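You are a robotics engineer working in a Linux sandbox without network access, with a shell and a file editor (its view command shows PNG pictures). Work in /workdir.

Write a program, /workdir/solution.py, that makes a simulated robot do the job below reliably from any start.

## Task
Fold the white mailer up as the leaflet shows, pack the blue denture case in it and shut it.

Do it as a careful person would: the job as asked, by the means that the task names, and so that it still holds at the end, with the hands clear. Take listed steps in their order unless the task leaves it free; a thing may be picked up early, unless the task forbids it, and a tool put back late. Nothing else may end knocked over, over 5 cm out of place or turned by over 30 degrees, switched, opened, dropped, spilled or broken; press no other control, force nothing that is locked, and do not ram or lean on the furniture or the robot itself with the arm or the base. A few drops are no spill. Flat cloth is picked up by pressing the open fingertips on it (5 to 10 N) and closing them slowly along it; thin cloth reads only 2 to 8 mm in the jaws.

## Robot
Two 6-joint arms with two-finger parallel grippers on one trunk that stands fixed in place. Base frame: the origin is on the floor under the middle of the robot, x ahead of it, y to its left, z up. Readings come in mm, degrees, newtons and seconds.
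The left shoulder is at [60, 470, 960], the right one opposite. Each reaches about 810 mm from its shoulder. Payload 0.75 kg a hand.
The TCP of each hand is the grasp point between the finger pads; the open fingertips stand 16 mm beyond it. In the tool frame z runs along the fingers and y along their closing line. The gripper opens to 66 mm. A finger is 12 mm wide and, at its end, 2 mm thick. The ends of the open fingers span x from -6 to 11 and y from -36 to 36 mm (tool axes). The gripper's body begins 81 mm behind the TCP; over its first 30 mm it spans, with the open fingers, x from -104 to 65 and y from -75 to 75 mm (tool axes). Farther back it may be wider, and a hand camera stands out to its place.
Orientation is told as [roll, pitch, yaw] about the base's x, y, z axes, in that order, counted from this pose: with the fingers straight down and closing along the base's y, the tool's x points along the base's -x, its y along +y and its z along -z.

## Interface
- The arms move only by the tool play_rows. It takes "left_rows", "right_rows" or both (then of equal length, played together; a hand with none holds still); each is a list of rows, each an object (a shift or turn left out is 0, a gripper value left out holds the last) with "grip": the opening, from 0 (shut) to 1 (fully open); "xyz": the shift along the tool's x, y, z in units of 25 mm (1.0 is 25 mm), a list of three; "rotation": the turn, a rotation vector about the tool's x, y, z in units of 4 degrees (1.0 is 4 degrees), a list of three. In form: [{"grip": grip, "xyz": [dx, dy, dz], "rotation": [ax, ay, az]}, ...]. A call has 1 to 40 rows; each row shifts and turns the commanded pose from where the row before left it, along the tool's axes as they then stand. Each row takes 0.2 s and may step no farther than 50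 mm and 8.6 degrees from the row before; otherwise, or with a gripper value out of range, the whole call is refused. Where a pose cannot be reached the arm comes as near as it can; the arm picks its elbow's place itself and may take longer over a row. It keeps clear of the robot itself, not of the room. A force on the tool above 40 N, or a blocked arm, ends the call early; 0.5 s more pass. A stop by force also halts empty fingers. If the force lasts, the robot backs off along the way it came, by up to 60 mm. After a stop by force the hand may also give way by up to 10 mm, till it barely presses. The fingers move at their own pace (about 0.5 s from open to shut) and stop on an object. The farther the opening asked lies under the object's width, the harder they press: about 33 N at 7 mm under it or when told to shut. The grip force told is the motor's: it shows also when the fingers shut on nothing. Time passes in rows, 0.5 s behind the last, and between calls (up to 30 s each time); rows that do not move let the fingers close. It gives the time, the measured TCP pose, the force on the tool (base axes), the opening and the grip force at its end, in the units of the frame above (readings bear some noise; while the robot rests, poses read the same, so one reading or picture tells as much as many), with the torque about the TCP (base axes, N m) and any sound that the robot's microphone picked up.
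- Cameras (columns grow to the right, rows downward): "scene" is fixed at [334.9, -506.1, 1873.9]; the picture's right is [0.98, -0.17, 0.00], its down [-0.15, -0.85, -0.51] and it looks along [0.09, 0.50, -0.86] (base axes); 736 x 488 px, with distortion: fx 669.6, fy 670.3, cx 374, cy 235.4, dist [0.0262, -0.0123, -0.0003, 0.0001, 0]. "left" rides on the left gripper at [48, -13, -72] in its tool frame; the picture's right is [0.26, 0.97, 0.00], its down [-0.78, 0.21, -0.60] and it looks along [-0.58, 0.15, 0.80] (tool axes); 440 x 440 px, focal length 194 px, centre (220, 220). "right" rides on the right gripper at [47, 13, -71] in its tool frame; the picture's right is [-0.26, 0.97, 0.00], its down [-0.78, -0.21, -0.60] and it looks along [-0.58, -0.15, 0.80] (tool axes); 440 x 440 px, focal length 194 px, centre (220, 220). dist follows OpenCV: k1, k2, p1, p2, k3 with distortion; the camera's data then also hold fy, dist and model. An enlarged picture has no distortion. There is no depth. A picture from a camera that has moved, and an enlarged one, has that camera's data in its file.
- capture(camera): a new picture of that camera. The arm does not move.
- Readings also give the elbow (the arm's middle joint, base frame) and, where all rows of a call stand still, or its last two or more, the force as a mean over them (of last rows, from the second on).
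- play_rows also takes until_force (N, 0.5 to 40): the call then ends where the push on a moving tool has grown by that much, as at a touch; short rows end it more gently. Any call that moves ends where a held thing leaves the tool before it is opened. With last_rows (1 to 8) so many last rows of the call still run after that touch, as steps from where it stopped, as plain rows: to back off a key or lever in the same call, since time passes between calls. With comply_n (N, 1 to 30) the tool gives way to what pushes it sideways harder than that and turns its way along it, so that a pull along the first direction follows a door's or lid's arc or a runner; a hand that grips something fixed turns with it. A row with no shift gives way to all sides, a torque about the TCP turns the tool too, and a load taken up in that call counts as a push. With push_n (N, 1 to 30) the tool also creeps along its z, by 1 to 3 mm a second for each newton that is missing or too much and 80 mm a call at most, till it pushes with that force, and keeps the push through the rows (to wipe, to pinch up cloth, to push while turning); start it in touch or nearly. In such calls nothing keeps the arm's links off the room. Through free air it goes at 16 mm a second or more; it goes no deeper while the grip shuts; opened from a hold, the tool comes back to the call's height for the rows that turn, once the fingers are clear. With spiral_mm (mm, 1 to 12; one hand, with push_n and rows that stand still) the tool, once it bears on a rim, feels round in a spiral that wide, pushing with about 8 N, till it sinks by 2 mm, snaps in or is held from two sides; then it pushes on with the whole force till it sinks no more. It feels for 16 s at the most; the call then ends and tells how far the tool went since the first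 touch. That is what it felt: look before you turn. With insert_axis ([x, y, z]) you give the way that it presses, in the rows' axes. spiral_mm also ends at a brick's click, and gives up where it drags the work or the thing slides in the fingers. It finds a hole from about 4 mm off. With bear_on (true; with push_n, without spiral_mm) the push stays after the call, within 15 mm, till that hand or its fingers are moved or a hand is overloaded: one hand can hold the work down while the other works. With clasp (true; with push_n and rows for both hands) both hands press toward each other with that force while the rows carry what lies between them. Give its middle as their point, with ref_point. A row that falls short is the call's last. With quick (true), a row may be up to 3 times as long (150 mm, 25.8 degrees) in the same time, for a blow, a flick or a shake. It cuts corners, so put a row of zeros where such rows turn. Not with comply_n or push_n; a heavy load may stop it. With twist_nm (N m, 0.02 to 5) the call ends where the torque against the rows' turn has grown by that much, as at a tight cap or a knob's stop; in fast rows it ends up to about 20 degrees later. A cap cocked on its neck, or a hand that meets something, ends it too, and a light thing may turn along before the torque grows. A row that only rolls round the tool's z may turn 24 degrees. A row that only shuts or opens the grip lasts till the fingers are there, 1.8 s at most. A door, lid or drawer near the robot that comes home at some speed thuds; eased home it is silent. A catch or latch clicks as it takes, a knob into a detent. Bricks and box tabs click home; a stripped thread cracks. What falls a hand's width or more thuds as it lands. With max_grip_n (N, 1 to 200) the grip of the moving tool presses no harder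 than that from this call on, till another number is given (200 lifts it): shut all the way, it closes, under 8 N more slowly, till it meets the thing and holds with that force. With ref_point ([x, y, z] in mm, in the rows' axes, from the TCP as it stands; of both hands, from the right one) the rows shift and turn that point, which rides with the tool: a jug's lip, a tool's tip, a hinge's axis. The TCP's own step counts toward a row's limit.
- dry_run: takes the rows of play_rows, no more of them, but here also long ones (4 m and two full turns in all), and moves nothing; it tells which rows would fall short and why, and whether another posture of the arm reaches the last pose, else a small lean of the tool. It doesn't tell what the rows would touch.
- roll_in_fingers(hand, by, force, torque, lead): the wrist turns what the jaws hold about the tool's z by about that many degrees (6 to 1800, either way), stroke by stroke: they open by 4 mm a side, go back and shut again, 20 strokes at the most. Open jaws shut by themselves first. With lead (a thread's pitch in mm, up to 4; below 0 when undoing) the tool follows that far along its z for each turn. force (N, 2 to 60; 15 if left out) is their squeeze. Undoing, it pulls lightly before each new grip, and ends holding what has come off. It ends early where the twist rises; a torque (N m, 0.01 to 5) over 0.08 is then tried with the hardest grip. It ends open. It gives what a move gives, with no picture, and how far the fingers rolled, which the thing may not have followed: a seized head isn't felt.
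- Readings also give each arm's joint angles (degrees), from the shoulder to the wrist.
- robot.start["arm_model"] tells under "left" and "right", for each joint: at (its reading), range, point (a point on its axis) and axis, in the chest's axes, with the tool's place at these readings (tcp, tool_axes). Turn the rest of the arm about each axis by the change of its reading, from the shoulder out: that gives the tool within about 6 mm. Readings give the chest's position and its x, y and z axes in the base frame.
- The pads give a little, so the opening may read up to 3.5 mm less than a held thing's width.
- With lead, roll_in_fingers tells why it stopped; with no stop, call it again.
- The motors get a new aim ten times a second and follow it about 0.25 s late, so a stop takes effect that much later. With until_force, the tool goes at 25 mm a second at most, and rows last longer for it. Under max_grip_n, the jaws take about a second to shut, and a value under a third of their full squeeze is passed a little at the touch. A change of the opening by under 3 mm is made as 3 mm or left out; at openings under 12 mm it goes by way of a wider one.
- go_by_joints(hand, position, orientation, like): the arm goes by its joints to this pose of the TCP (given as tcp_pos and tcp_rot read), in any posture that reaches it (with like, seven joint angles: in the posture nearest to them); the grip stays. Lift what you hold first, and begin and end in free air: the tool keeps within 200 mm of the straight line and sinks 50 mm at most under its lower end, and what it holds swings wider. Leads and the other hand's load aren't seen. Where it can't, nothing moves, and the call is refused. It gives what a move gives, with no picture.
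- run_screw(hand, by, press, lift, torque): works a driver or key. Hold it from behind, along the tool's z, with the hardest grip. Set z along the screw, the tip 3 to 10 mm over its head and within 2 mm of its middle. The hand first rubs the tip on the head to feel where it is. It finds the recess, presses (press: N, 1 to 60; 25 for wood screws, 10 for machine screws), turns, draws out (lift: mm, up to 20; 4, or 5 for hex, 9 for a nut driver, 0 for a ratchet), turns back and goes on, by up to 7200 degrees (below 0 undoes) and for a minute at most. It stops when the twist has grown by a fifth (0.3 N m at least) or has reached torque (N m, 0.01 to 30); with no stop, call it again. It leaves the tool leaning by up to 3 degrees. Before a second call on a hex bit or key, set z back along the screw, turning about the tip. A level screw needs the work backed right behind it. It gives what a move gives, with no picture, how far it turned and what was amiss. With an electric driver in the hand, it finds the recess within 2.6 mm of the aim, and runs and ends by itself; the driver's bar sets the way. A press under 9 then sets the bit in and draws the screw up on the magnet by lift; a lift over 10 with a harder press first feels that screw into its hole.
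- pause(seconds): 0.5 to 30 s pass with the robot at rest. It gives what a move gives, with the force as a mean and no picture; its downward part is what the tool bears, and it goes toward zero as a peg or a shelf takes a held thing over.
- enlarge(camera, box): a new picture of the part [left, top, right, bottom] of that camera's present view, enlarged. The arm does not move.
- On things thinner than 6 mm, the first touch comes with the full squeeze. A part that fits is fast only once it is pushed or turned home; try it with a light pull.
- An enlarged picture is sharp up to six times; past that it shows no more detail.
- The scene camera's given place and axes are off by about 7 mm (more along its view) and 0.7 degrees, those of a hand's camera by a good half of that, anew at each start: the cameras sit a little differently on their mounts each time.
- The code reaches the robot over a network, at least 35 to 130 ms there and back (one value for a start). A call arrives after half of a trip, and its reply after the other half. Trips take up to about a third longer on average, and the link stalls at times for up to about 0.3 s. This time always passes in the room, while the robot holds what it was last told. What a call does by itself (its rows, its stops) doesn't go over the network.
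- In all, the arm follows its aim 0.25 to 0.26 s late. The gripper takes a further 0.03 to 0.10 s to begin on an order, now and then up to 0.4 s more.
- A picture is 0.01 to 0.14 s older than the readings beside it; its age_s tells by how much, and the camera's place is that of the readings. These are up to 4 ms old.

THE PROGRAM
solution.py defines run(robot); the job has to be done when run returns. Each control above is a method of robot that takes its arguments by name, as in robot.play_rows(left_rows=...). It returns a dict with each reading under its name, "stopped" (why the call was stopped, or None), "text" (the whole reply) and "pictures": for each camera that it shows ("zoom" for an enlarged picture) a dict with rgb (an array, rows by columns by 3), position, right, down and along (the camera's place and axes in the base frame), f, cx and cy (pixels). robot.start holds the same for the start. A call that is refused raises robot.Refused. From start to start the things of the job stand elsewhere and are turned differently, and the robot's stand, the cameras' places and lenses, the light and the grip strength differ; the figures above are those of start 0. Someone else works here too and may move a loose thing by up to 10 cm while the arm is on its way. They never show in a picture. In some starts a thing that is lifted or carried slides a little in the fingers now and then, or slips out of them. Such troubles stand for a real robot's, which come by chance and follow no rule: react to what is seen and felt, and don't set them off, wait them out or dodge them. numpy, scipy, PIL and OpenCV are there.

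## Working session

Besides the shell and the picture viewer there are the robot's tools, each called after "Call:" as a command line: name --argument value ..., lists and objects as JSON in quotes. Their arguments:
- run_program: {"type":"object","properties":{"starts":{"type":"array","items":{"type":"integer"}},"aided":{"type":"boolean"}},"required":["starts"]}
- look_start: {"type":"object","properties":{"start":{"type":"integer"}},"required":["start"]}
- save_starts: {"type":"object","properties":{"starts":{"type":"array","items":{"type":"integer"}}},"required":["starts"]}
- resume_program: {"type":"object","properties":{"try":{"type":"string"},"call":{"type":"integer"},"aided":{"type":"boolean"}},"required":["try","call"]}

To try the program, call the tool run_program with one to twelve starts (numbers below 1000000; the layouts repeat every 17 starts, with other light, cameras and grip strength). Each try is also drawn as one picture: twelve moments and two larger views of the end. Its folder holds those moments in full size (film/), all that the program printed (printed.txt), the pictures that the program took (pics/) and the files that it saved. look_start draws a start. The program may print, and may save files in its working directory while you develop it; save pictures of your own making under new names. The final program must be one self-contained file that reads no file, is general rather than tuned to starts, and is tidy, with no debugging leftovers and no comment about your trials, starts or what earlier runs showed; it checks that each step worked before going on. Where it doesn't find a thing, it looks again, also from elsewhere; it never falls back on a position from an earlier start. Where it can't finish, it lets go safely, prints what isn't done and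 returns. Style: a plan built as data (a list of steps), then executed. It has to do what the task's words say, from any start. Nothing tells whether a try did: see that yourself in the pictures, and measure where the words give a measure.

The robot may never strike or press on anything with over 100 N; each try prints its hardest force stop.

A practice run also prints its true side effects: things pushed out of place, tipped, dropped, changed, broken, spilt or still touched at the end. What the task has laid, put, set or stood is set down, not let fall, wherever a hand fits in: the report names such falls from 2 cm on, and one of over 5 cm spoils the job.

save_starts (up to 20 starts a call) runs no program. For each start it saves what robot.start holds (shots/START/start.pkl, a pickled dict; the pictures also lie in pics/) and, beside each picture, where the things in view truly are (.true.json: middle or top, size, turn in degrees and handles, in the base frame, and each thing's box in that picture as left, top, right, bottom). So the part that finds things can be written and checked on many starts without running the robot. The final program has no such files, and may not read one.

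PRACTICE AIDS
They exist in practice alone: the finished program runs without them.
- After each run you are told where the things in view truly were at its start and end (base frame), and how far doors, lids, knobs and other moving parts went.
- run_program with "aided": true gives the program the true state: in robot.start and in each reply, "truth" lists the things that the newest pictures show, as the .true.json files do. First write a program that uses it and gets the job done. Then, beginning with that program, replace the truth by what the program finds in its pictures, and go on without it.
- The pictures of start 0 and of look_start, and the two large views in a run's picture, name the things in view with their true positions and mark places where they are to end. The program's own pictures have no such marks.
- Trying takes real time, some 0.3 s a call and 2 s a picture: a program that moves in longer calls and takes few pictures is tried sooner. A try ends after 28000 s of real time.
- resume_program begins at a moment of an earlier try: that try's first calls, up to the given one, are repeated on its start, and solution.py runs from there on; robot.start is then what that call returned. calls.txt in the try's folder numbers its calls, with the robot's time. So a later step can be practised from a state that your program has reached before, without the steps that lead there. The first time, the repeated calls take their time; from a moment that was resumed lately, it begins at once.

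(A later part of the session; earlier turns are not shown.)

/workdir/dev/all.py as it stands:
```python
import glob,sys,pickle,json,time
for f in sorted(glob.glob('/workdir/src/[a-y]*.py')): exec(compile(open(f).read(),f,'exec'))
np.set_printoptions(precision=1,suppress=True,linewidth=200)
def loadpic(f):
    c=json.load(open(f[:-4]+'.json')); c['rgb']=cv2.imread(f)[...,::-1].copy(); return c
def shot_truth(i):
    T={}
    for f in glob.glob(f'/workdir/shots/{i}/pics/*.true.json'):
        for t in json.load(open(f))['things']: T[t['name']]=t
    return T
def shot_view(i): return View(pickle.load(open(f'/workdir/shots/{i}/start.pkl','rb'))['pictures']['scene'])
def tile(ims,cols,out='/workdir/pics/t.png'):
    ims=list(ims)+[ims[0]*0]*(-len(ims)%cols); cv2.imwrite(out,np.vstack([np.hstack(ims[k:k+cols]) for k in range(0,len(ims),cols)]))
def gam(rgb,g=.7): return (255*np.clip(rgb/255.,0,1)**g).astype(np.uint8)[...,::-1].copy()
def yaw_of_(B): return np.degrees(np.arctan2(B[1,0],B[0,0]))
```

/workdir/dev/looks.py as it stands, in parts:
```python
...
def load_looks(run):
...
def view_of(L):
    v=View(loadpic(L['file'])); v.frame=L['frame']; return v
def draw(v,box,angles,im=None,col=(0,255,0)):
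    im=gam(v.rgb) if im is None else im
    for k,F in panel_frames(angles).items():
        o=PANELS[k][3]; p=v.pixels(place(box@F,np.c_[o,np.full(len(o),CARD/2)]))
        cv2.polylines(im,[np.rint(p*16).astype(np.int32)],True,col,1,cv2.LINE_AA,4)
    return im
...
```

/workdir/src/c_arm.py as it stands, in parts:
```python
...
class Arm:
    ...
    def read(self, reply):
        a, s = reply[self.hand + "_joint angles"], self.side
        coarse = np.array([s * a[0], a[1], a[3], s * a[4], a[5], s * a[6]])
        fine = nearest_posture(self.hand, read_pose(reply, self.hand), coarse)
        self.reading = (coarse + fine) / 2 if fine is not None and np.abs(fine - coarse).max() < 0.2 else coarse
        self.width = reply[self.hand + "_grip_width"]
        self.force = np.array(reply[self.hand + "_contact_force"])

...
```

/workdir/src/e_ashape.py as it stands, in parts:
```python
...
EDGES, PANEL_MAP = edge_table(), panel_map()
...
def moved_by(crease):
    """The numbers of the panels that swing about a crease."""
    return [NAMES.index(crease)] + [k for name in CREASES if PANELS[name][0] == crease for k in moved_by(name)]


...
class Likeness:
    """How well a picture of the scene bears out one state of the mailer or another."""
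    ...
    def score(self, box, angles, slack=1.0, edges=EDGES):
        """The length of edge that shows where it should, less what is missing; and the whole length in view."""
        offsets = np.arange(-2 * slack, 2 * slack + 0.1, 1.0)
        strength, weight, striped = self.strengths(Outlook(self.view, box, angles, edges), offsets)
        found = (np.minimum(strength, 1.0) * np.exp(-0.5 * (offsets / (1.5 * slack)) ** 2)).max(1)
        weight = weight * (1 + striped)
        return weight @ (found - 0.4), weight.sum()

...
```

View /workdir/runs/057_start0/film.png

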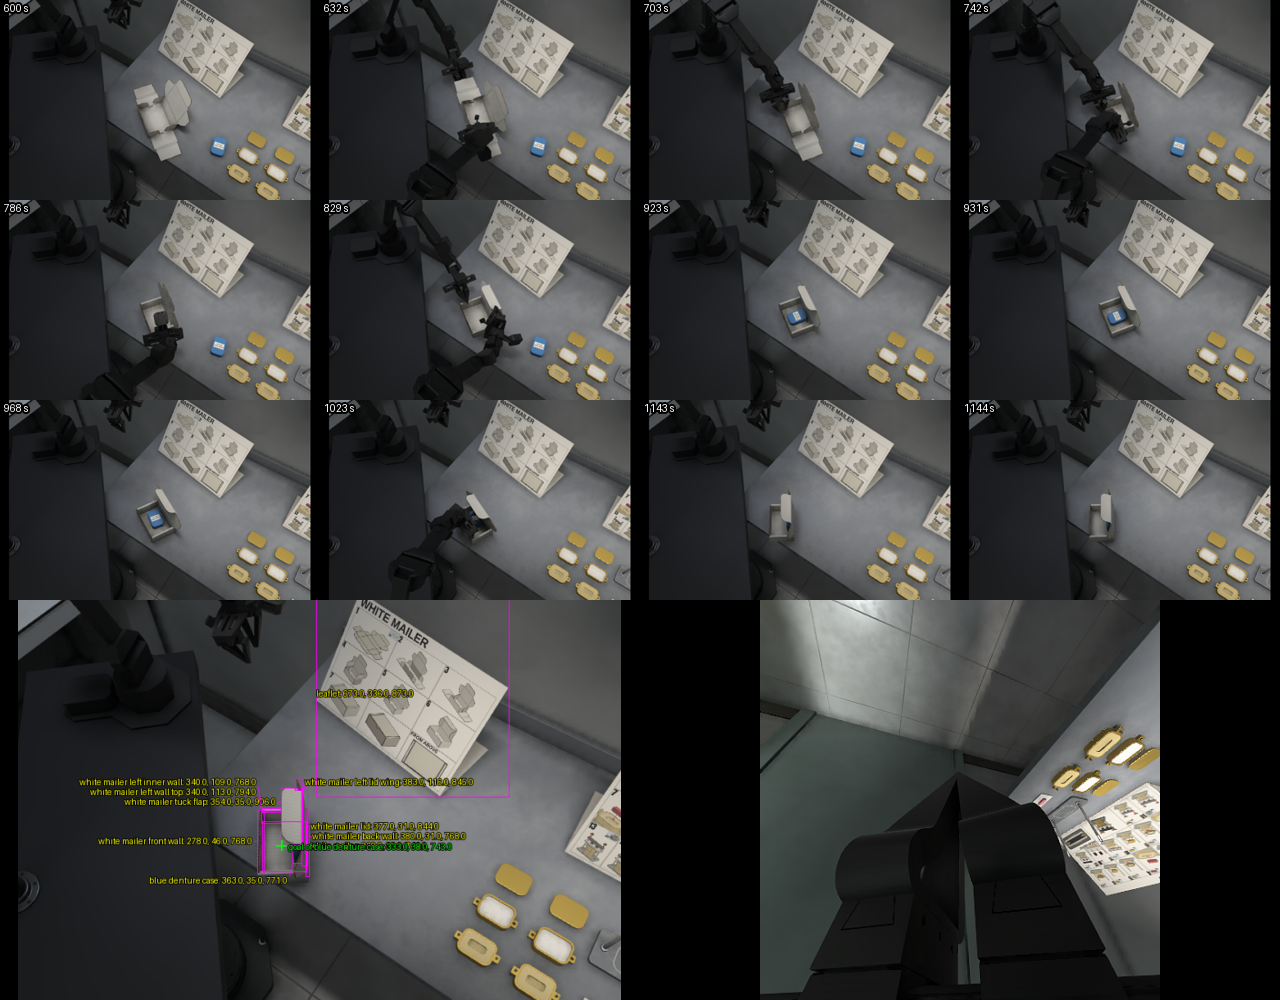

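```bash
cd /workdir && grep -v "^ *$" runs/047*/printed.txt | cut -c1-210 | sed -n 1,400p | awk '/packed/{p=1} p' | head -90; sed -n 821,833p dev/sol_047.py | cut -c1-250
```

```text
[58] packed t=599 [386.0, 70.0, 742.0] y-76.0 t0 llw=2 lid=-9 rlw=1 tf=65
[ 3.4  5.3 17. ]
[68] holding t=612 r:e[ 0.3 -3.3 -0.1] F[ 3.3  1.6 21.4] [386.0, 70.0, 741.0] y-76.0 t0 llw=2 lid=-9 rlw=1 tf=65
[72] at wing t=618 l:e[-0.2 -0.3  0.5] F[ 2.1  3.2 -2.5] r:e[ 0.3 -3.3 -0.4] F[ 2.6  0.9 21.6] [386.0, 70.0, 741.0] y-76.0 t0 llw=2 lid=-9 rlw=1 tf=65
[73] wing t=619 l:e[ 1.3 -1.4  1.7] F[ 1.7  2.2 -2.6] r:e[ 0.  -3.3 -0.1] F[ 2.6  1.3 21.6] [386.0, 70.0, 741.0] y-76.0 t0 llw=2 lid=-9 rlw=1 tf=65
[74] wing t=620 l:e[ 0.7 -2.1 -0.1] F[ 1.3  4.1 -1.9] r:e[ 0.  -3.3 -0.1] F[ 3.9  1.8 21.6] [386.0, 70.0, 741.0] y-76.0 t0 llw=8 lid=-3 rlw=1 tf=65
[75] wing t=621 l:e[-0.1 -3.5 -1.3] F[ 2.   6.2 -2.5] r:e[ 0.2 -3.3 -0.2] F[ 1.8  1.6 21.8] [386.0, 70.0, 741.0] y-76.0 t0 llw=16 lid=2 rlw=1 tf=65
[76] wing t=622 l:e[-1.7  1.1 -0.9] F[ 0.1  4.9 -0.4] r:e[ 0.2 -3.4 -0.2] F[ 2.5  0.7 21.3] [386.0, 70.0, 741.0] y-76.0 t0 llw=25 lid=3 rlw=1 tf=65
[77] wing t=623 l:e[ 2.2 -0.5  0.6] F[-1.4  3.  -0.2] r:e[ 0.2 -3.4 -0.2] F[ 2.5  2.5 21.4] [386.0, 70.0, 741.0] y-76.0 t0 llw=48 lid=2 rlw=1 tf=65
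[78] wing t=624 l:e[-1.7  2.6  0.1] F[-1.9  4.4 -0.2] r:e[ 0.2 -3.4 -0.2] F[ 3.1  1.5 22. ] [386.0, 70.0, 741.0] y-76.0 t0 llw=52 lid=1 rlw=1 tf=65
[79] wing t=625 l:e[0.6 1.1 2.1] F[-1.2  4.1 -2.4] r:e[ 0.2 -3.4 -0.2] F[ 2.5  2.4 20.8] [386.0, 70.0, 741.0] y-76.0 t0 llw=76 rlw=1 tf=65
[80] wing t=626 l:e[ 0.1 -0.8  1.1] F[-2.8  0.4 -1.6] r:e[ 0.2 -3.4 -0.2] F[ 1.6  2.1 22.5] [386.0, 70.0, 741.0] y-76.0 t0 llw=93 lid=-4 rlw=1 tf=65
[81] wing t=627 l:e[-0.1 -0.6 -0.8] F[-4.4 -2.   0.8] r:e[ 0.2 -3.4 -0.2] F[ 1.3  2.4 22.7] [386.0, 70.0, 741.0] y-76.0 t0 llw=108 lid=-7 rlw=1 tf=65
[82] wing t=628 l:e[-0.9  1.9 -0.5] F[-3.7 -3.3  2. ] r:e[ 0.2 -3.3 -0.2] F[ 2.3  1.8 22.2] [386.0, 70.0, 741.0] y-76.0 t0 llw=123 lid=-10 rlw=1 tf=65
[83] wing t=629 l:e[-1.   0.1  0.2] F[-4.3 -3.2  1.7] r:e[ 0.2 -3.4 -0.2] F[ 1.8  0.4 21. ] [386.0, 70.0, 741.0] y-76.0 t0 llw=138 lid=-11 rlw=1 tf=65
[84] wing t=630 l:e[-0.5  1.7 -0.1] F[-3.8 -3.2  1.1] r:e[ 0.1 -3.4 -0.2] F[ 2.2  1.7 22.5] [386.0, 70.0, 741.0] y-76.0 t0 llw=157 lid=-12 rlw=1 tf=65
[85] wing t=631 l:e[0.6 1.9 0.2] F[-1.5 -1.8  2. ] r:e[-0.1 -3.2  0.1] F[ 1.8  2.6 22.5] [386.0, 70.0, 741.0] y-76.0 t0 llw=158 lid=-12 rlw=1 tf=65
[89] wing off t=647 r:e[ 0.  -3.3  0.1] F[ 1.1  1.3 23.1] [386.0, 70.0, 741.0] y-76.0 t0 llw=94 lid=-7 rlw=1 tf=65
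[100] holding t=668 l:e[-1.8 -1.1 -0.1] F[ 6.6  7.  23.1] [386.0, 70.0, 741.0] y-76.0 t0 llw=94 lid=-7 rlw=1 tf=65
[105] at wing t=674 l:e[-1.9 -1.5  0. ] F[ 6.7  6.4 23.6] r:e[-1.1 -1.   0.3] F[ 2.3 -7.   1.5] [386.0, 70.0, 741.0] y-76.0 t0 llw=94 lid=-7 rlw=1 tf=65
[106] wing t=675 l:e[-2.  -1.5  0. ] F[ 7.3  6.6 23.9] r:e[-1.9 -1.6  1.3] F[-2.4  9.5 -1.2] [386.0, 70.0, 741.0] y-76.0 t0 llw=94 lid=-7 rlw=1 tf=65
[107] wing t=676 l:e[-2.  -1.5  0. ] F[ 6.1  6.3 23.7] r:e[-1.7 -0.8 -0.3] F[-2.1  7.9 -1.7] [386.0, 70.0, 741.0] y-76.0 t0 llw=94 lid=-2 rlw=6 tf=65
[108] wing t=677 l:e[-2.  -1.6  0. ] F[ 6.5  7.5 23.5] r:e[-1.1 -0.9 -1.5] F[-1.2  8.9 -3.1] [386.0, 70.0, 741.0] y-76.0 t0 llw=94 lid=3 rlw=14 tf=65
[109] wing t=678 l:e[-2.  -1.8 -0.1] F[ 5.6  5.8 23.8] r:e[ 0.9  0.1 -1. ] F[-1.2  8.9 -0.2] [386.0, 70.0, 741.0] y-76.0 t0 llw=94 lid=4 rlw=26 tf=65
[110] wing t=679 l:e[-2.  -1.6 -0.1] F[ 6.3  6.6 23.7] r:e[-2.4 -2.7  0.8] F[-0.2  6.5  0.5] [386.0, 70.0, 741.0] y-76.0 t0 llw=94 lid=1 rlw=49 tf=65
[111] wing t=680 l:e[-2.  -1.6 -0.1] F[ 6.8  7.2 24. ] r:e[2.  1.6 0.5] F[ 1.6  6.4 -2.7] [386.0, 70.0, 741.0] y-76.0 t0 llw=94 lid=1 rlw=49 tf=65
[112] wing t=681 l:e[-2.3 -1.8 -0.3] F[ 6.3  6.8 24.6] r:e[0.3 0.5 0.5] F[ 0.3  6.4 -0.6] [386.0, 70.0, 741.0] y-76.0 t0 llw=94 rlw=68 tf=65
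[113] wing t=682 l:e[-2.4 -1.7 -0.3] F[ 6.5  6.5 23.5] r:e[-0.7  1.  -0.5] F[ 0.1  5.7 -2. ] [386.0, 70.0, 741.0] y-76.0 t0 llw=94 lid=-2 rlw=87 tf=65
[114] wing t=683 l:e[-2.4 -1.7 -0.3] F[ 6.   6.7 23.8] r:e[ 0.9  0.8 -0.4] F[ 3.8 -4.6  0.5] [386.0, 70.0, 741.0] y-76.0 t0 llw=94 lid=-5 rlw=102 tf=65
[115] wing t=684 l:e[-2.4 -1.8 -0.3] F[ 6.2  6.6 24.3] r:e[ 1.5 -0.1  0.7] F[ 3.7 -5.4  2.2] [386.0, 70.0, 741.0] y-76.0 t0 llw=94 lid=-8 rlw=117 tf=65
[116] wing t=685 l:e[-2.1 -1.8  0.1] F[ 5.7  6.3 23.8] r:e[ 0.2  1.  -0.2] F[ 4.1 -6.4  1.1] [386.0, 70.0, 741.0] y-76.0 t0 llw=94 lid=-11 rlw=134 tf=65
[117] wing t=686 l:e[-2.1 -1.8  0.1] F[ 5.3  6.4 23.5] r:e[1.1 0.6 0.6] F[ 3.2 -6.7  1.4] [386.0, 70.0, 741.0] y-76.0 t0 llw=94 lid=-12 rlw=151 tf=65
[118] wing t=686 l:e[-2.1 -1.8  0.1] F[ 5.7  5.6 23.7] r:e[ 0.   0.6 -0.3] F[ 2.7 -5.3  0.7] [386.0, 70.0, 741.0] y-76.0 t0 llw=94 lid=-12 rlw=152 tf=65
[122] wing off t=702 l:e[-2.5 -2.2 -0.1] F[ 4.6  6.  24.1] [386.0, 70.0, 741.0] y-76.0 t0 llw=94 lid=-6 rlw=91 tf=65
[125] end t=710 [386.0, 70.0, 741.0] y-76.0 t0 llw=94 lid=-6 rlw=91 tf=65
[132] holding t=720 r:e[-0.4 -0.8 -1.5] F[ 3.7  0.7 22.1] [385.0, 70.0, 742.0] y-76.0 t0 llw=94 lid=-6 rlw=91 tf=65
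[135] over tuck t=724 l:e[-0.1  0.4 -0.6] F[-3.1 -2.5  0.2] r:e[-1.1 -1.  -1.2] F[ 2.2  2.3 19.5] [385.0, 70.0, 742.0] y-76.0 t0 llw=94 lid=-6 rlw=91 tf=65
[136] shutting t=724 l:e[ 1.9 -0.8 -1.7] F[5.  3.5 0.1] r:e[-1.2 -1.  -1.2] F[ 2.4  3.4 19.6] [385.0, 70.0, 742.0] y-76.0 t0 llw=94 lid=-4 rlw=91 tf=68
[137] shutting t=726 l:e[ 0.2 -0.6  0.4] F[3.8 2.7 0.4] r:e[-1.2 -1.  -1.2] F[ 2.9  2.7 19.2] [385.0, 70.0, 742.0] y-76.0 t0 llw=94 rlw=91 tf=74
[138] shutting t=726 l:e[-0.1  2.   4. ] F[3.7 2.3 0.6] r:e[-1.3 -1.  -1.2] F[ 2.1  2.2 19.3] [385.0, 70.0, 742.0] y-76.0 t0 llw=94 lid=2 rlw=91 tf=81
[139] shutting t=727 l:e[-0.1 -1.1  0.3] F[5.  2.6 2. ] r:e[-1.3 -1.  -1.2] F[ 1.4  3.2 20. ] [385.0, 70.0, 741.0] y-76.0 t0 llw=94 lid=7 rlw=91 tf=98
[140] shutting t=728 l:e[-0.3 -3.1 -2.6] F[-2.  -1.5  3.6] r:e[-1.3 -1.  -1.3] F[ 2.6  2.6 19.3] [385.0, 70.0, 741.0] y-76.0 t0 llw=94 lid=13 rlw=91 tf=114
[141] shutting t=729 l:e[-0.6  6.   4.5] F[3.6 2.4 3.4] r:e[-1.3 -1.  -1.2] F[ 1.1  2.7 19.8] [385.0, 70.0, 741.0] y-76.0 t0 llw=94 lid=15 rlw=91 tf=118
[142] shutting t=730 l:e[-0.5  9.1  4.1] F[2.  2.  4.1] r:e[-1.3 -1.  -1.2] F[ 2.3  2.7 19.3] [385.0, 70.0, 741.0] y-76.0 t0 llw=94 lid=22 rlw=91 tf=125
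[143] shutting t=732 l:e[ 0.1 -0.2 -2.2] F[-1.3 -1.3  6.3] r:e[-1.3 -1.  -1.2] F[ 1.9  2.1 19.9] [385.0, 70.0, 741.0] y-76.0 t0 llw=94 lid=50 rlw=91 tf=122
[144] shutting t=733 l:e[ 0.1  0.4 -0. ] F[ 1.5 -0.8  4.9] r:e[-1.3 -1.  -1.2] F[ 1.8  3.5 20. ] [385.0, 70.0, 741.0] y-76.0 t0 llw=94 lid=61 rlw=91 tf=119
[145] shutting t=734 l:e[-0.5 -0.2 -1.4] F[-0.6 -1.2  3.7] r:e[-1.4 -1.  -1.2] F[ 2.   2.9 19.7] [385.0, 70.0, 741.0] y-76.0 t0 llw=94 lid=69 rlw=91 tf=113
[146] shutting t=735 l:e[0.1 0.7 0.5] F[-2.4 -2.8  4.8] r:e[-1.4 -1.  -1.2] F[ 1.7  2.6 19.6] [385.0, 70.0, 741.0] y-76.0 t0 llw=94 lid=74 rlw=91 tf=108
[147] shutting t=735 l:e[-0.   0.6  0.4] F[-0.9 -1.1  3.1] r:e[-1.4 -1.  -1.2] F[ 2.7  1.8 19.7] [385.0, 70.0, 741.0] y-76.0 t0 llw=94 lid=74 rlw=91 tf=107
[148] down t=736 l:e[-0.7 -0.2 -1.2] F[-0.5  0.9 -0.5] r:e[-1.4 -1.1 -1.2] F[ 1.4  2.5 19.7] [385.0, 71.0, 742.0] y-76.0 t0 llw=94 lid=76 rlw=91 tf=100
[149] down t=737 l:e[ 0.1  0.1 -0.8] F[-3.   1.2  3.1] r:e[-1.4 -1.1 -1.2] F[ 2.2  2.2 19.5] [385.0, 71.0, 742.0] y-76.0 t0 llw=94 lid=77 rlw=91 tf=100
[150] down t=738 l:e[-0.5  0.2  0.7] F[0.9 0.1 4.1] r:e[-1.4 -1.1 -1.2] F[ 1.7  2.2 19.2] [385.0, 71.0, 742.0] y-75.0 t0 llw=94 lid=84 rlw=91 tf=95
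[151] down t=739 l:e[-1.1 -0.4 -0.7] F[-0.1  1.6  5.3] r:e[-1.5 -1.2 -1.2] F[ 2.5  3.2 19.9] [384.0, 71.0, 742.0] y-75.0 t0 llw=94 lid=89 rlw=91 tf=91
[152] down t=740 l:e[-1.1 -0.3 -1.1] F[1.4 1.5 4.8] r:e[-1.5 -1.2 -1.2] F[ 2.9  2.9 20.4] [384.0, 71.0, 742.0] y-75.0 t0 llw=94 lid=90 rlw=91 tf=90
[153] push 10 t=741 l:e[-2.1 -1.  -2.8] F[2.5 2.2 7.9] r:e[-1.5 -1.1 -1.2] F[ 1.1  2.5 19.5] [384.0, 71.0, 741.0] y-75.0 t0 llw=94 lid=91 rlw=91 tf=88
[154] push 18 t=742 l:e[-2.4 -1.2 -3. ] F[ 6.6  3.9 15.1] r:e[-1.9 -1.5 -1.2] F[ 2.7  2.8 20.1] [384.0, 71.0, 741.0] y-75.0 t0 llw=94 lid=91 rlw=91 tf=88
[155] push 26 t=743 l:e[-2.6 -1.4 -3.1] F[ 8.9  5.2 20.4] r:e[-1.9 -1.5 -1.2] F[ 2.   2.5 19.5] [384.0, 71.0, 741.0] y-75.0 t0 llw=94 lid=91 rlw=91 tf=88
[156] off t=744 l:e[-1.8 -0.2 -3. ] F[-0.3  0.2 -2.4] r:e[-2.  -1.7 -1.2] F[ 1.5  2.5 20.1] [384.0, 71.0, 742.0] y-75.0 t0 llw=94 lid=92 rlw=91 tf=88
[157] off t=745 l:e[ 0.6 -0.3 -3.4] F[-0.7  0.6 -1.5] r:e[-2.  -1.7 -1.2] F[ 3.3  2.5 19.6] [384.0, 71.0, 742.0] y-75.0 t0 llw=94 lid=92 rlw=91 tf=88
[159] shut t=749 r:e[-2.  -1.8 -1.7] F[ 1.9  3.2 20.3] [384.0, 71.0, 742.0] y-75.0 t0 llw=94 lid=91 rlw=91 tf=88
[162] end t=755 [384.0, 72.0, 741.0] y-76.0 t0 llw=94 lid=91 rlw=91 tf=88
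def wing(b,say,P,s=1):
    h=side_name(s); n=h+' wing'; spot=(s*102,P('v',152,1)); m=lambda A:mirror_attitude(A,s); l0=b.angles['lid']
    A0,A1,A2=P('W0',(185,50,47),(5,3,8)),P('W1',(172,50,21),(8,4,12)),P('W2',(163,52,35),(8,4,12))
    keys=[Key((-6,l0),m(A0)),Key((15,0),m(A0),0,1.5),Key((50,2),m(lerp(A0,A1,.5)),0,2),Key((90,-4),m(A1),0,2),Key((146,-18),m(A2),0,1.5)]
    ways=b.arc(n,spot,(n,'lid'),keys,0)
    b.approach(h,ways[0].tool,[mx((70,10,40),s),mx((40,8,15),s),(0,5,0)],0); say('at wing')
    b.rig.follow(h,ways,watch=lambda:say('wing'))
    b.rig.take(b.rig.robot.pause(seconds=8))
    b.rig.move(h,*b.arc(n,spot,(n,'lid'),[Key((146,-18),m(A2)),Key((90,-14),m(A1)),Key((76,-14),m(A1))],0)); b.angles.update({n:88,'lid':-14})
    b.withdraw(h,[mx((20,0,15),s),mx((70,-10,50),s)]); say('wing off')
def wings(b,say,P):
    hold_case(b,say,P,1); wing(b,say,P,-1); off_case(b,1); say('off')
    hold_case(b,say,P,-1); wing(b,say,P,1); off_case(b,-1); say('off')
```

```bash
cd /workdir && cat src/e_ashape.py; sed -n '/def track/,/^$/p' src/e_cal.py; cat dev/looks.py; sed -n 1,40p dev/t25.py
```

```text
# ---------------------------------------------------------------- the mailer in any state of folding

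NAMES = list(PANELS)
PARENT = np.array([NAMES.index(panel[0] or "floor") for panel in PANELS.values()])


def edge_table():
    """Points on the cut edges, and on both faces of each crease: panel, point, outward normal, and face (0 if cut)."""
    panel, points, normals, cut = OUTLINE
    pivots, aways = (np.array([p[k] for p in PANELS.values()], float)[panel] for k in (1, 2))
    hinge = ~cut & (panel > 0) & (np.abs(((points - pivots) * aways).sum(1)) < 0.1)
    rows = [np.c_[panel, points, normals, np.full(len(panel), face)][chosen]
            for face, chosen in ((0, cut), (1, hinge), (-1, hinge))]
    return np.vstack(rows)


def panel_map():
    """For each square millimetre of the flat blank, the panel that it belongs to."""
    cells = np.stack(np.meshgrid(np.arange(-200, 201.0), np.arange(-110, 261.0), indexing="ij"), -1)
    owner = np.full(cells.shape[:2], -1)
    for k, panel in enumerate(PANELS.values()):
        owner[inside_outline(panel[3], cells.reshape(-1, 2) + 0.01).reshape(owner.shape)] = k
    return owner


EDGES, PANEL_MAP = edge_table(), panel_map()
LOCKED = (89.5, 94.0, 85.0)
SIDE_CURLS = [LOCKED] + [(outer, *curl) for outer in range(0, 90, 6)
                         for curl in ((3, 3), (20, 8), (45, 10), (45, 35), (45, 62), (60, 72))]


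def side_creases(hand):
    return [f"{hand} {part}" for part in ("outer", "top", "inner")]


def is_locked(angles, hand):
    outer, top, inner = (angles[name] for name in side_creases(hand))
    return outer > 80 and top + inner > 160


def with_locks(angles):
    """A rolled side wall fixes its own creases, those of its ears and of the walls that they hang on."""
    held = {}
    for hand in HANDS:
        if is_locked(angles, hand):
            held.update(zip(side_creases(hand), LOCKED))
            held.update(dict.fromkeys(("front", "back", f"{hand} front ear", f"{hand} back ear"), 89.2))
    return {**angles, **held}, held


def moved_by(crease):
    """The numbers of the panels that swing about a crease."""
    return [NAMES.index(crease)] + [k for name in CREASES if PANELS[name][0] == crease for k in moved_by(name)]


def frames_of(box, angles):
    return box @ np.array(list(panel_frames(angles).values()))


def hidden_by_panels(frames, points, eye):
    """For each panel and each point, whether the panel stands between the point and the eye."""
    local = (points - frames[:, None, :3, 3]) @ frames[:, :3, :3]
    ray = (eye - frames[:, None, :3, 3]) @ frames[:, :3, :3] - local
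    share = (CARD / 2 - local[..., 2]) / (ray[..., 2] + 1e-9)
    cells = np.clip(local[..., :2] + share[..., None] * ray[..., :2] + (200.5, 110.5), 0, (400, 370)).astype(int)
    return (share > 0.001) & (PANEL_MAP[cells[..., 0], cells[..., 1]] == np.arange(len(frames))[:, None])


class Outlook:
    """The edges of the mailer that a camera would see, were it to stand so."""

    def __init__(self, view, box, angles, edges=EDGES):
        frames, eye = frames_of(box, angles), view.frame[:3, 3]
        panel, face = edges[:, 0].astype(int), edges[:, 5]
        eyes = ((eye - frames[:, None, :3, 3]) @ frames[:, :3, :3])[:, 0]
        facing, bend = np.sign(eyes[:, 2] - CARD / 2), np.array([angles.get(name, 0.0) for name in NAMES])[panel]
        side = np.where(face == 0, facing[panel], face)
        half = np.radians(bend / 2) * np.abs(face)
        flat = np.c_[edges[:, 1:3] - (side * np.sin(half) * CARD / 2)[:, None] * edges[:, 3:5],
                     CARD / 2 * (1 + side * np.cos(half))]
        self.panel, self.flat = panel, flat
        points = self.points(frames)
        hidden = hidden_by_panels(frames, points, eye)
        hidden[panel, np.arange(len(panel))] = False
        hidden[np.where(face == 0, panel, PARENT[panel]), np.arange(len(panel))] = False
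        seen = ~hidden.any(0) & ((face == 0) | (np.abs(bend) > 25) & ((facing[panel] == face) | (facing[PARENT[panel]] == face)))
        self.panel, self.flat, self.cut, points = panel[seen], flat[seen], face[seen] == 0, points[seen]
        axes, normal = frames[self.panel, :3, :3], edges[seen, 3:5]
        outward, through = (axes[..., :2] @ normal[..., None])[..., 0], -CARD * side[seen, None] * axes[..., 2]
        striped = self.cut & (((eye - points) * outward).sum(1) > 0)
        along = np.cross(axes[..., 2], outward)
        self.pixels, self.normals = edge_normals(view, points, along, outward + striped[:, None] * through)
        self.stripe = striped * ((view.pixels(points + through) - self.pixels) * self.normals).sum(1)
        slant_ = np.linalg.norm(np.cross(along, (eye - points) / np.linalg.norm(eye - points, axis=1, keepdims=True)), axis=1)
        self.weight = slant_ * np.where(self.cut, 1.0, 0.5)

    def points(self, frames):
        return (frames[self.panel, :3, :3] @ self.flat[..., None])[..., 0] + frames[self.panel, :3, 3]


class Likeness:
    """How well a picture of the scene bears out one state of the mailer or another."""

    def __init__(self, view):
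        self.view = view
        self.scale = view.focal[0] / 1300.0
        rgb = cv2.GaussianBlur(view.rgb, (0, 0), 0.7)
        white = np.percentile(view.grey, 95)
        light = np.log(rgb + 0.1 * white)
        self.layers = np.dstack([light[..., 2], light[..., 0], cv2.GaussianBlur(light[..., 0] - light[..., 2], (0, 0), 1.0)])
        size = int(5 * self.scale) * 2 + 1
        disc = cv2.getStructuringElement(cv2.MORPH_ELLIPSE, (size, size))
        dark = (view.grey < 0.27 * white).astype(np.uint8)
        dark = cv2.morphologyEx(cv2.morphologyEx(dark, cv2.MORPH_OPEN, disc), cv2.MORPH_CLOSE, disc, iterations=2)
        self.clear = 1.0 - cv2.dilate(dark, np.ones((3, 3), np.uint8)).astype(np.float32)

    def strengths(self, outlook, offsets):
        """How plainly an edge shows at each of some offsets from each of the outlook's points, and their weights."""
        def across(shift):
            return sample(self.layers, outlook.pixels[:, None] + (offsets + shift)[..., None] * outlook.normals[:, None])

        step, middle = across(-1.0) - across(1.0), outlook.stripe[:, None] / 2
        striped = outlook.stripe[:, None] > 1.2
        brown = across(middle)[..., 2] - (across(-2.5)[..., 2] + across(2 * middle + 2.5)[..., 2]) / 2
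        plain = np.where(outlook.cut[:, None], np.maximum(step[..., 1], -0.6 * step[..., 1]), np.abs(step[..., 1])) / 0.08
        strength = np.where(striped, 0.5 * np.clip(step[..., 0] / 0.2, 0, 3) + 0.6 * np.clip(brown / 0.06, 0, 2), plain)
        inside = outlook.pixels - 2 * outlook.normals
        return strength, outlook.weight * self.view.shows(outlook.pixels) * sample(self.clear, inside), striped[:, 0]

    def score(self, box, angles, slack=1.0, edges=EDGES):
        """The length of edge that shows where it should, less what is missing; and the whole length in view."""
        offsets = np.arange(-2 * slack, 2 * slack + 0.1, 1.0)
        strength, weight, striped = self.strengths(Outlook(self.view, box, angles, edges), offsets)
        found = (np.minimum(strength, 1.0) * np.exp(-0.5 * (offsets / (1.5 * slack)) ** 2)).max(1)
        weight = weight * (1 + striped)
        return weight @ (found - 0.4), weight.sum()

    def refine(self, box, angles, reaches):
        """Fits the mailer's place and creases to the edges near by."""
        def state(x):
            return slid(box, x[:3]), {name: angles[name] + change for name, change in zip(CREASES, x[3:])}

        angles, held = with_locks(angles)
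        spread = np.r_[4.0, 4.0, 2.0, [0.3 if name in held else 3.0 for name in CREASES]]
        x = np.zeros(len(spread))
        for reach in reaches:
            outlook, offsets = Outlook(self.view, *state(x)), np.arange(-reach - 1, reach + 1.01, 0.5)
            strength, weight, _ = self.strengths(outlook, offsets)
            shift, height = nearest_peak(strength, offsets, 1.0, reach)
            goal = (outlook.pixels * outlook.normals).sum(1) + shift
            x, _ = fit_lines(lambda p: (self.view.pixels(outlook.points(frames_of(*state(p)))) * outlook.normals).sum(1) - goal,
                             x, spread, weight * np.clip(height, 0, 1) * (height > 0.3), max(0.7, reach / 4))
        return state(x)

    def places(self, box, angles, far, turned, step):
        """The likeliest places of the mailer within some distance and turn, by the run of the picture's lines."""
        down, right = np.gradient(cv2.GaussianBlur(self.layers[..., 0], (0, 0), 1.2))
        lines = (right + 1j * down) ** 2 / (right ** 2 + down ** 2 + 0.0004) * self.clear
        lines = cv2.GaussianBlur(np.dstack([lines.real, lines.imag]).astype(np.float32), (0, 0), 0.5 * step * self.scale)
        shifts = np.stack(np.meshgrid(*[np.arange(-far, far + 0.1, step)] * 2), -1).reshape(-1, 2)
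        found = []
        for yaw in np.arange(-turned, turned + 0.1, 0.6 * step):
            at = slid(box, (0, 0, yaw))
            outlook = Outlook(self.view, at, angles, EDGES[::4])
            points, run = outlook.points(frames_of(at, angles)), (outlook.normals @ (1, 1j)) ** 2
            moves = np.array([self.view.pixels(points + way) - outlook.pixels for way in box[:3, :2].T])
            seen = sample(lines, outlook.pixels + np.tensordot(shifts, moves, 1))
            score = (seen[..., 0] * run.real + seen[..., 1] * run.imag) @ outlook.weight
            found += [(score[k], *shifts[k], yaw) for k in np.argsort(-score)[:12]]
        chosen = []
        for _, *x in sorted(found, reverse=True):
            if all(np.abs(np.subtract(x, other)).max() > 1.5 * step for other in chosen):
                chosen.append(x)
        return [slid(box, x) for x in chosen[:4]]

    def scan(self, box, angles, name, wide):
        """The likeliest angle of one crease, or the likeliest curl of a whole side wall."""
        step = {"back": 1.5, "lid": 1.5}.get(name, 3.0)
        changes = np.arange(-30.0, 125.0, step) - angles[name] if wide else np.arange(-5, 6) * step
        options = [{name: angles[name] + change} for change in changes]
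        if wide and name.endswith("outer"):
            creases = [NAMES[k] for k in moved_by(name)]
            options = [dict(zip(creases, curl)) for curl in SIDE_CURLS + [[angles[crease] for crease in creases]]]
        edges = EDGES[np.isin(EDGES[:, 0], moved_by(name))][::2]
        return {**angles, **max(options, key=lambda option: self.score(box, {**angles, **option}, 1.5, edges)[0]
                                - (0.02 if wide else 0.2) * abs(option[name] - angles[name]))}

    def polish(self, box, angles, creases=()):
        """Searches near by, one thing at a time, and some creases over their whole range; gives the score too."""
        for _ in range(2):
            for name in dict.fromkeys((*creases, "front", "back", "lid")):
                if name.endswith("outer") or name not in with_locks(angles)[1]:
                    angles = self.scan(box, angles, name, name in creases)
            for way in np.diag([1.0, 1.0, 0.4]):
                box = max((slid(box, far * way) for far in np.arange(-5.0, 5.1, 1.0)),
                          key=lambda at: self.score(at, angles, 1.0, EDGES[::2])[0])
            box, angles = self.refine(box, angles, (2, 2))
        return (*self.score(box, angles), box, angles)

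    def fit(self, box, angles, creases, far=12.0, turned=6.0, step=2.5):
        """The state that fits best, and a measure of how much of it shows."""
        fits = [self.refine(at, angles, (4, 2)) for at in self.places(box, angles, far, turned, step)]
        fits = sorted(fits, key=lambda fit: -self.score(*fit)[0])[:2]
        fits = [(*self.polish(*fit, wide), wide) for fit in fits for wide in {(), tuple(creases)}]
        score, length, box, angles, _ = max(fits, key=lambda fit: fit[0] - 10 * bool(fit[4]))
        return box, angles, score / (length + 60)
    def track(self, box, angles, creases):
        """The mailer's place and creases as the scene camera shows them; if it is not near by, it is sought farther off."""
        def near(at):
            return Likeness(self.close_up(box_points(at, angles), 45.0)).fit(at, angles, creases)

exec(open('/workdir/dev/all.py').read())
import os
def key(n): return n.replace('white mailer ','').replace('wall top','top').replace(' wall','').replace('lid wing','wing').replace(' flap','')
def short(n): return ''.join(w[0] for w in n.split()) if ' ' in n else n
def load_looks(run):
    d=glob.glob('/workdir/runs/'+run+'*')[0]; P=pickle.load(open(d+'/log.pkl','rb'))
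    pics=[f for f in sorted(glob.glob(d+'/pics/*_zoom.png'),key=lambda f:int(os.path.basename(f).split('_')[0]))]
    calls=[e['n'] for e in P['log'] if e['name']=='enlarge']; pics=pics[len(pics)-len(calls):]; m=dict(zip(calls,pics)); out=[]
    for L in P['looks']:
        L=dict(L); T={}
        for e in P['log']:
            if e['n']<=L['n']:
                for t in e['reply'].get('truth',[]):
                    if 'now' in t: T[key(t['name'])]=t['now']
        if L['true']: L['true']=(L['true'][0],{k:T.get(k,L['angles'][k]) for k in CREASES})
        L['file']=m[L['n']]; L['run']=os.path.basename(d); out.append(L)
    return out
def view_of(L):
    v=View(loadpic(L['file'])); v.frame=L['frame']; return v
def draw(v,box,angles,im=None,col=(0,255,0)):
    im=gam(v.rgb) if im is None else im
    for k,F in panel_frames(angles).items():
        o=PANELS[k][3]; p=v.pixels(place(box@F,np.c_[o,np.full(len(o),CARD/2)]))
        cv2.polylines(im,[np.rint(p*16).astype(np.int32)],True,col,1,cv2.LINE_AA,4)
    return im
if __name__=='__main__':
    A=load_looks('052_start16'); print([(i,L['n'],L['where']) for i,L in enumerate(A)])
    B=load_looks('052_start0'); print([(i,L['n'],L['where']) for i,L in enumerate(B)])
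    ims=[]
    for L in (A[11],A[19],A[24],B[17],B[24],B[26]):
        v=view_of(L); im=gam(v.rgb); cv2.putText(im,f"{L['run']} {L['n']}",(5,15),0,.5,(0,255,255)); ims.append(im)
    tile(ims,2)
exec(open('/workdir/dev/looks.py').read().split("if __name__")[0])
rng=np.random.default_rng(1)
for run in sys.argv[1:]:
  A=load_looks(run)
  for i,L in list(enumerate(A))[::4]:
    v=view_of(L); t=time.time(); K=Likeness(v); B,a=L['true']
    d=rng.normal(0,1,2); d*=rng.uniform(15,100)/np.linalg.norm(d); B1=slid(B,(*d,rng.uniform(-25,25)*(rng.random()<.6)))
    q0=K.fit(B1,a,())[2]; t=time.time(); b2,a2,q=K.fit(B1,a,(),125,45,5); D=inverse(B)@b2
    print(i,d,f'near q{q0:.2f} far q{q:.2f}',D[:2,3],round(bearing(D[:,0]),1),round(time.time()-t,1))
```

```bash
cd /workdir && cat > dev/t33.py <<'E'
exec(open('/workdir/dev/looks.py').read().split("if __name__")[0])
A=load_looks(sys.argv[1]); print([(i,L['n'],L['where']) for i,L in enumerate(A)])
ims=[]
for i in map(int,sys.argv[3:]):
    L=A[i]; v=view_of(L); K=Likeness(v); B,a=L['true']; name=sys.argv[2]
    edges=EDGES[np.isin(EDGES[:,0],moved_by(name))][::2]
    print(a[name],[(x,*np.round(K.score(B,{**a,name:x},1.5,edges))) for x in range(0,110,6)])
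    ims+=[gam(v.rgb),draw(v,B,a)]
tile(ims,2)
E
OMP_NUM_THREADS=1 python3 dev/t33.py 057 "left wing" 5 6 | sed 's/np.float64//g'
```

```text
[(0, 535, 'near<track'), (1, 542, 'near<track'), (2, 562, 'near<track'), (3, 567, 'near<track'), (4, 575, 'near<track'), (5, 603, 'near<track'), (6, 605, 'near<track'), (7, 617, 'near<track'), (8, 644, 'near<track'), (9, 646, 'near<track'), (10, 654, 'near<track'), (11, 656, 'near<track'), (12, 665, 'near<track')]
19.2 [(0, (-2.0), (14.0)), (6, (-2.0), (13.0)), (12, (1.0), (13.0)), (18, (7.0), (14.0)), (24, (6.0), (14.0)), (30, (-1.0), (15.0)), (36, (-2.0), (17.0)), (42, (-1.0), (17.0)), (48, (-1.0), (16.0)), (54, (-2.0), (14.0)), (60, (-2.0), (13.0)), (66, (-2.0), (13.0)), (72, (-3.0), (13.0)), (78, (-2.0), (13.0)), (84, (-1.0), (13.0)), (90, (-2.0), (15.0)), (96, (-1.0), (15.0)), (102, (-2.0), (12.0)), (108, (-2.0), (12.0))]
19.2 [(0, (-3.0), (14.0)), (6, (-2.0), (13.0)), (12, (1.0), (13.0)), (18, (7.0), (14.0)), (24, (6.0), (14.0)), (30, (-1.0), (15.0)), (36, (-2.0), (17.0)), (42, (-1.0), (17.0)), (48, (-0.0), (16.0)), (54, (-2.0), (14.0)), (60, (-2.0), (13.0)), (66, (-2.0), (13.0)), (72, (-3.0), (13.0)), (78, (-2.0), (13.0)), (84, (-1.0), (13.0)), (90, (-1.0), (15.0)), (96, (-2.0), (15.0)), (102, (-2.0), (12.0)), (108, (-2.0), (12.0))]
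```

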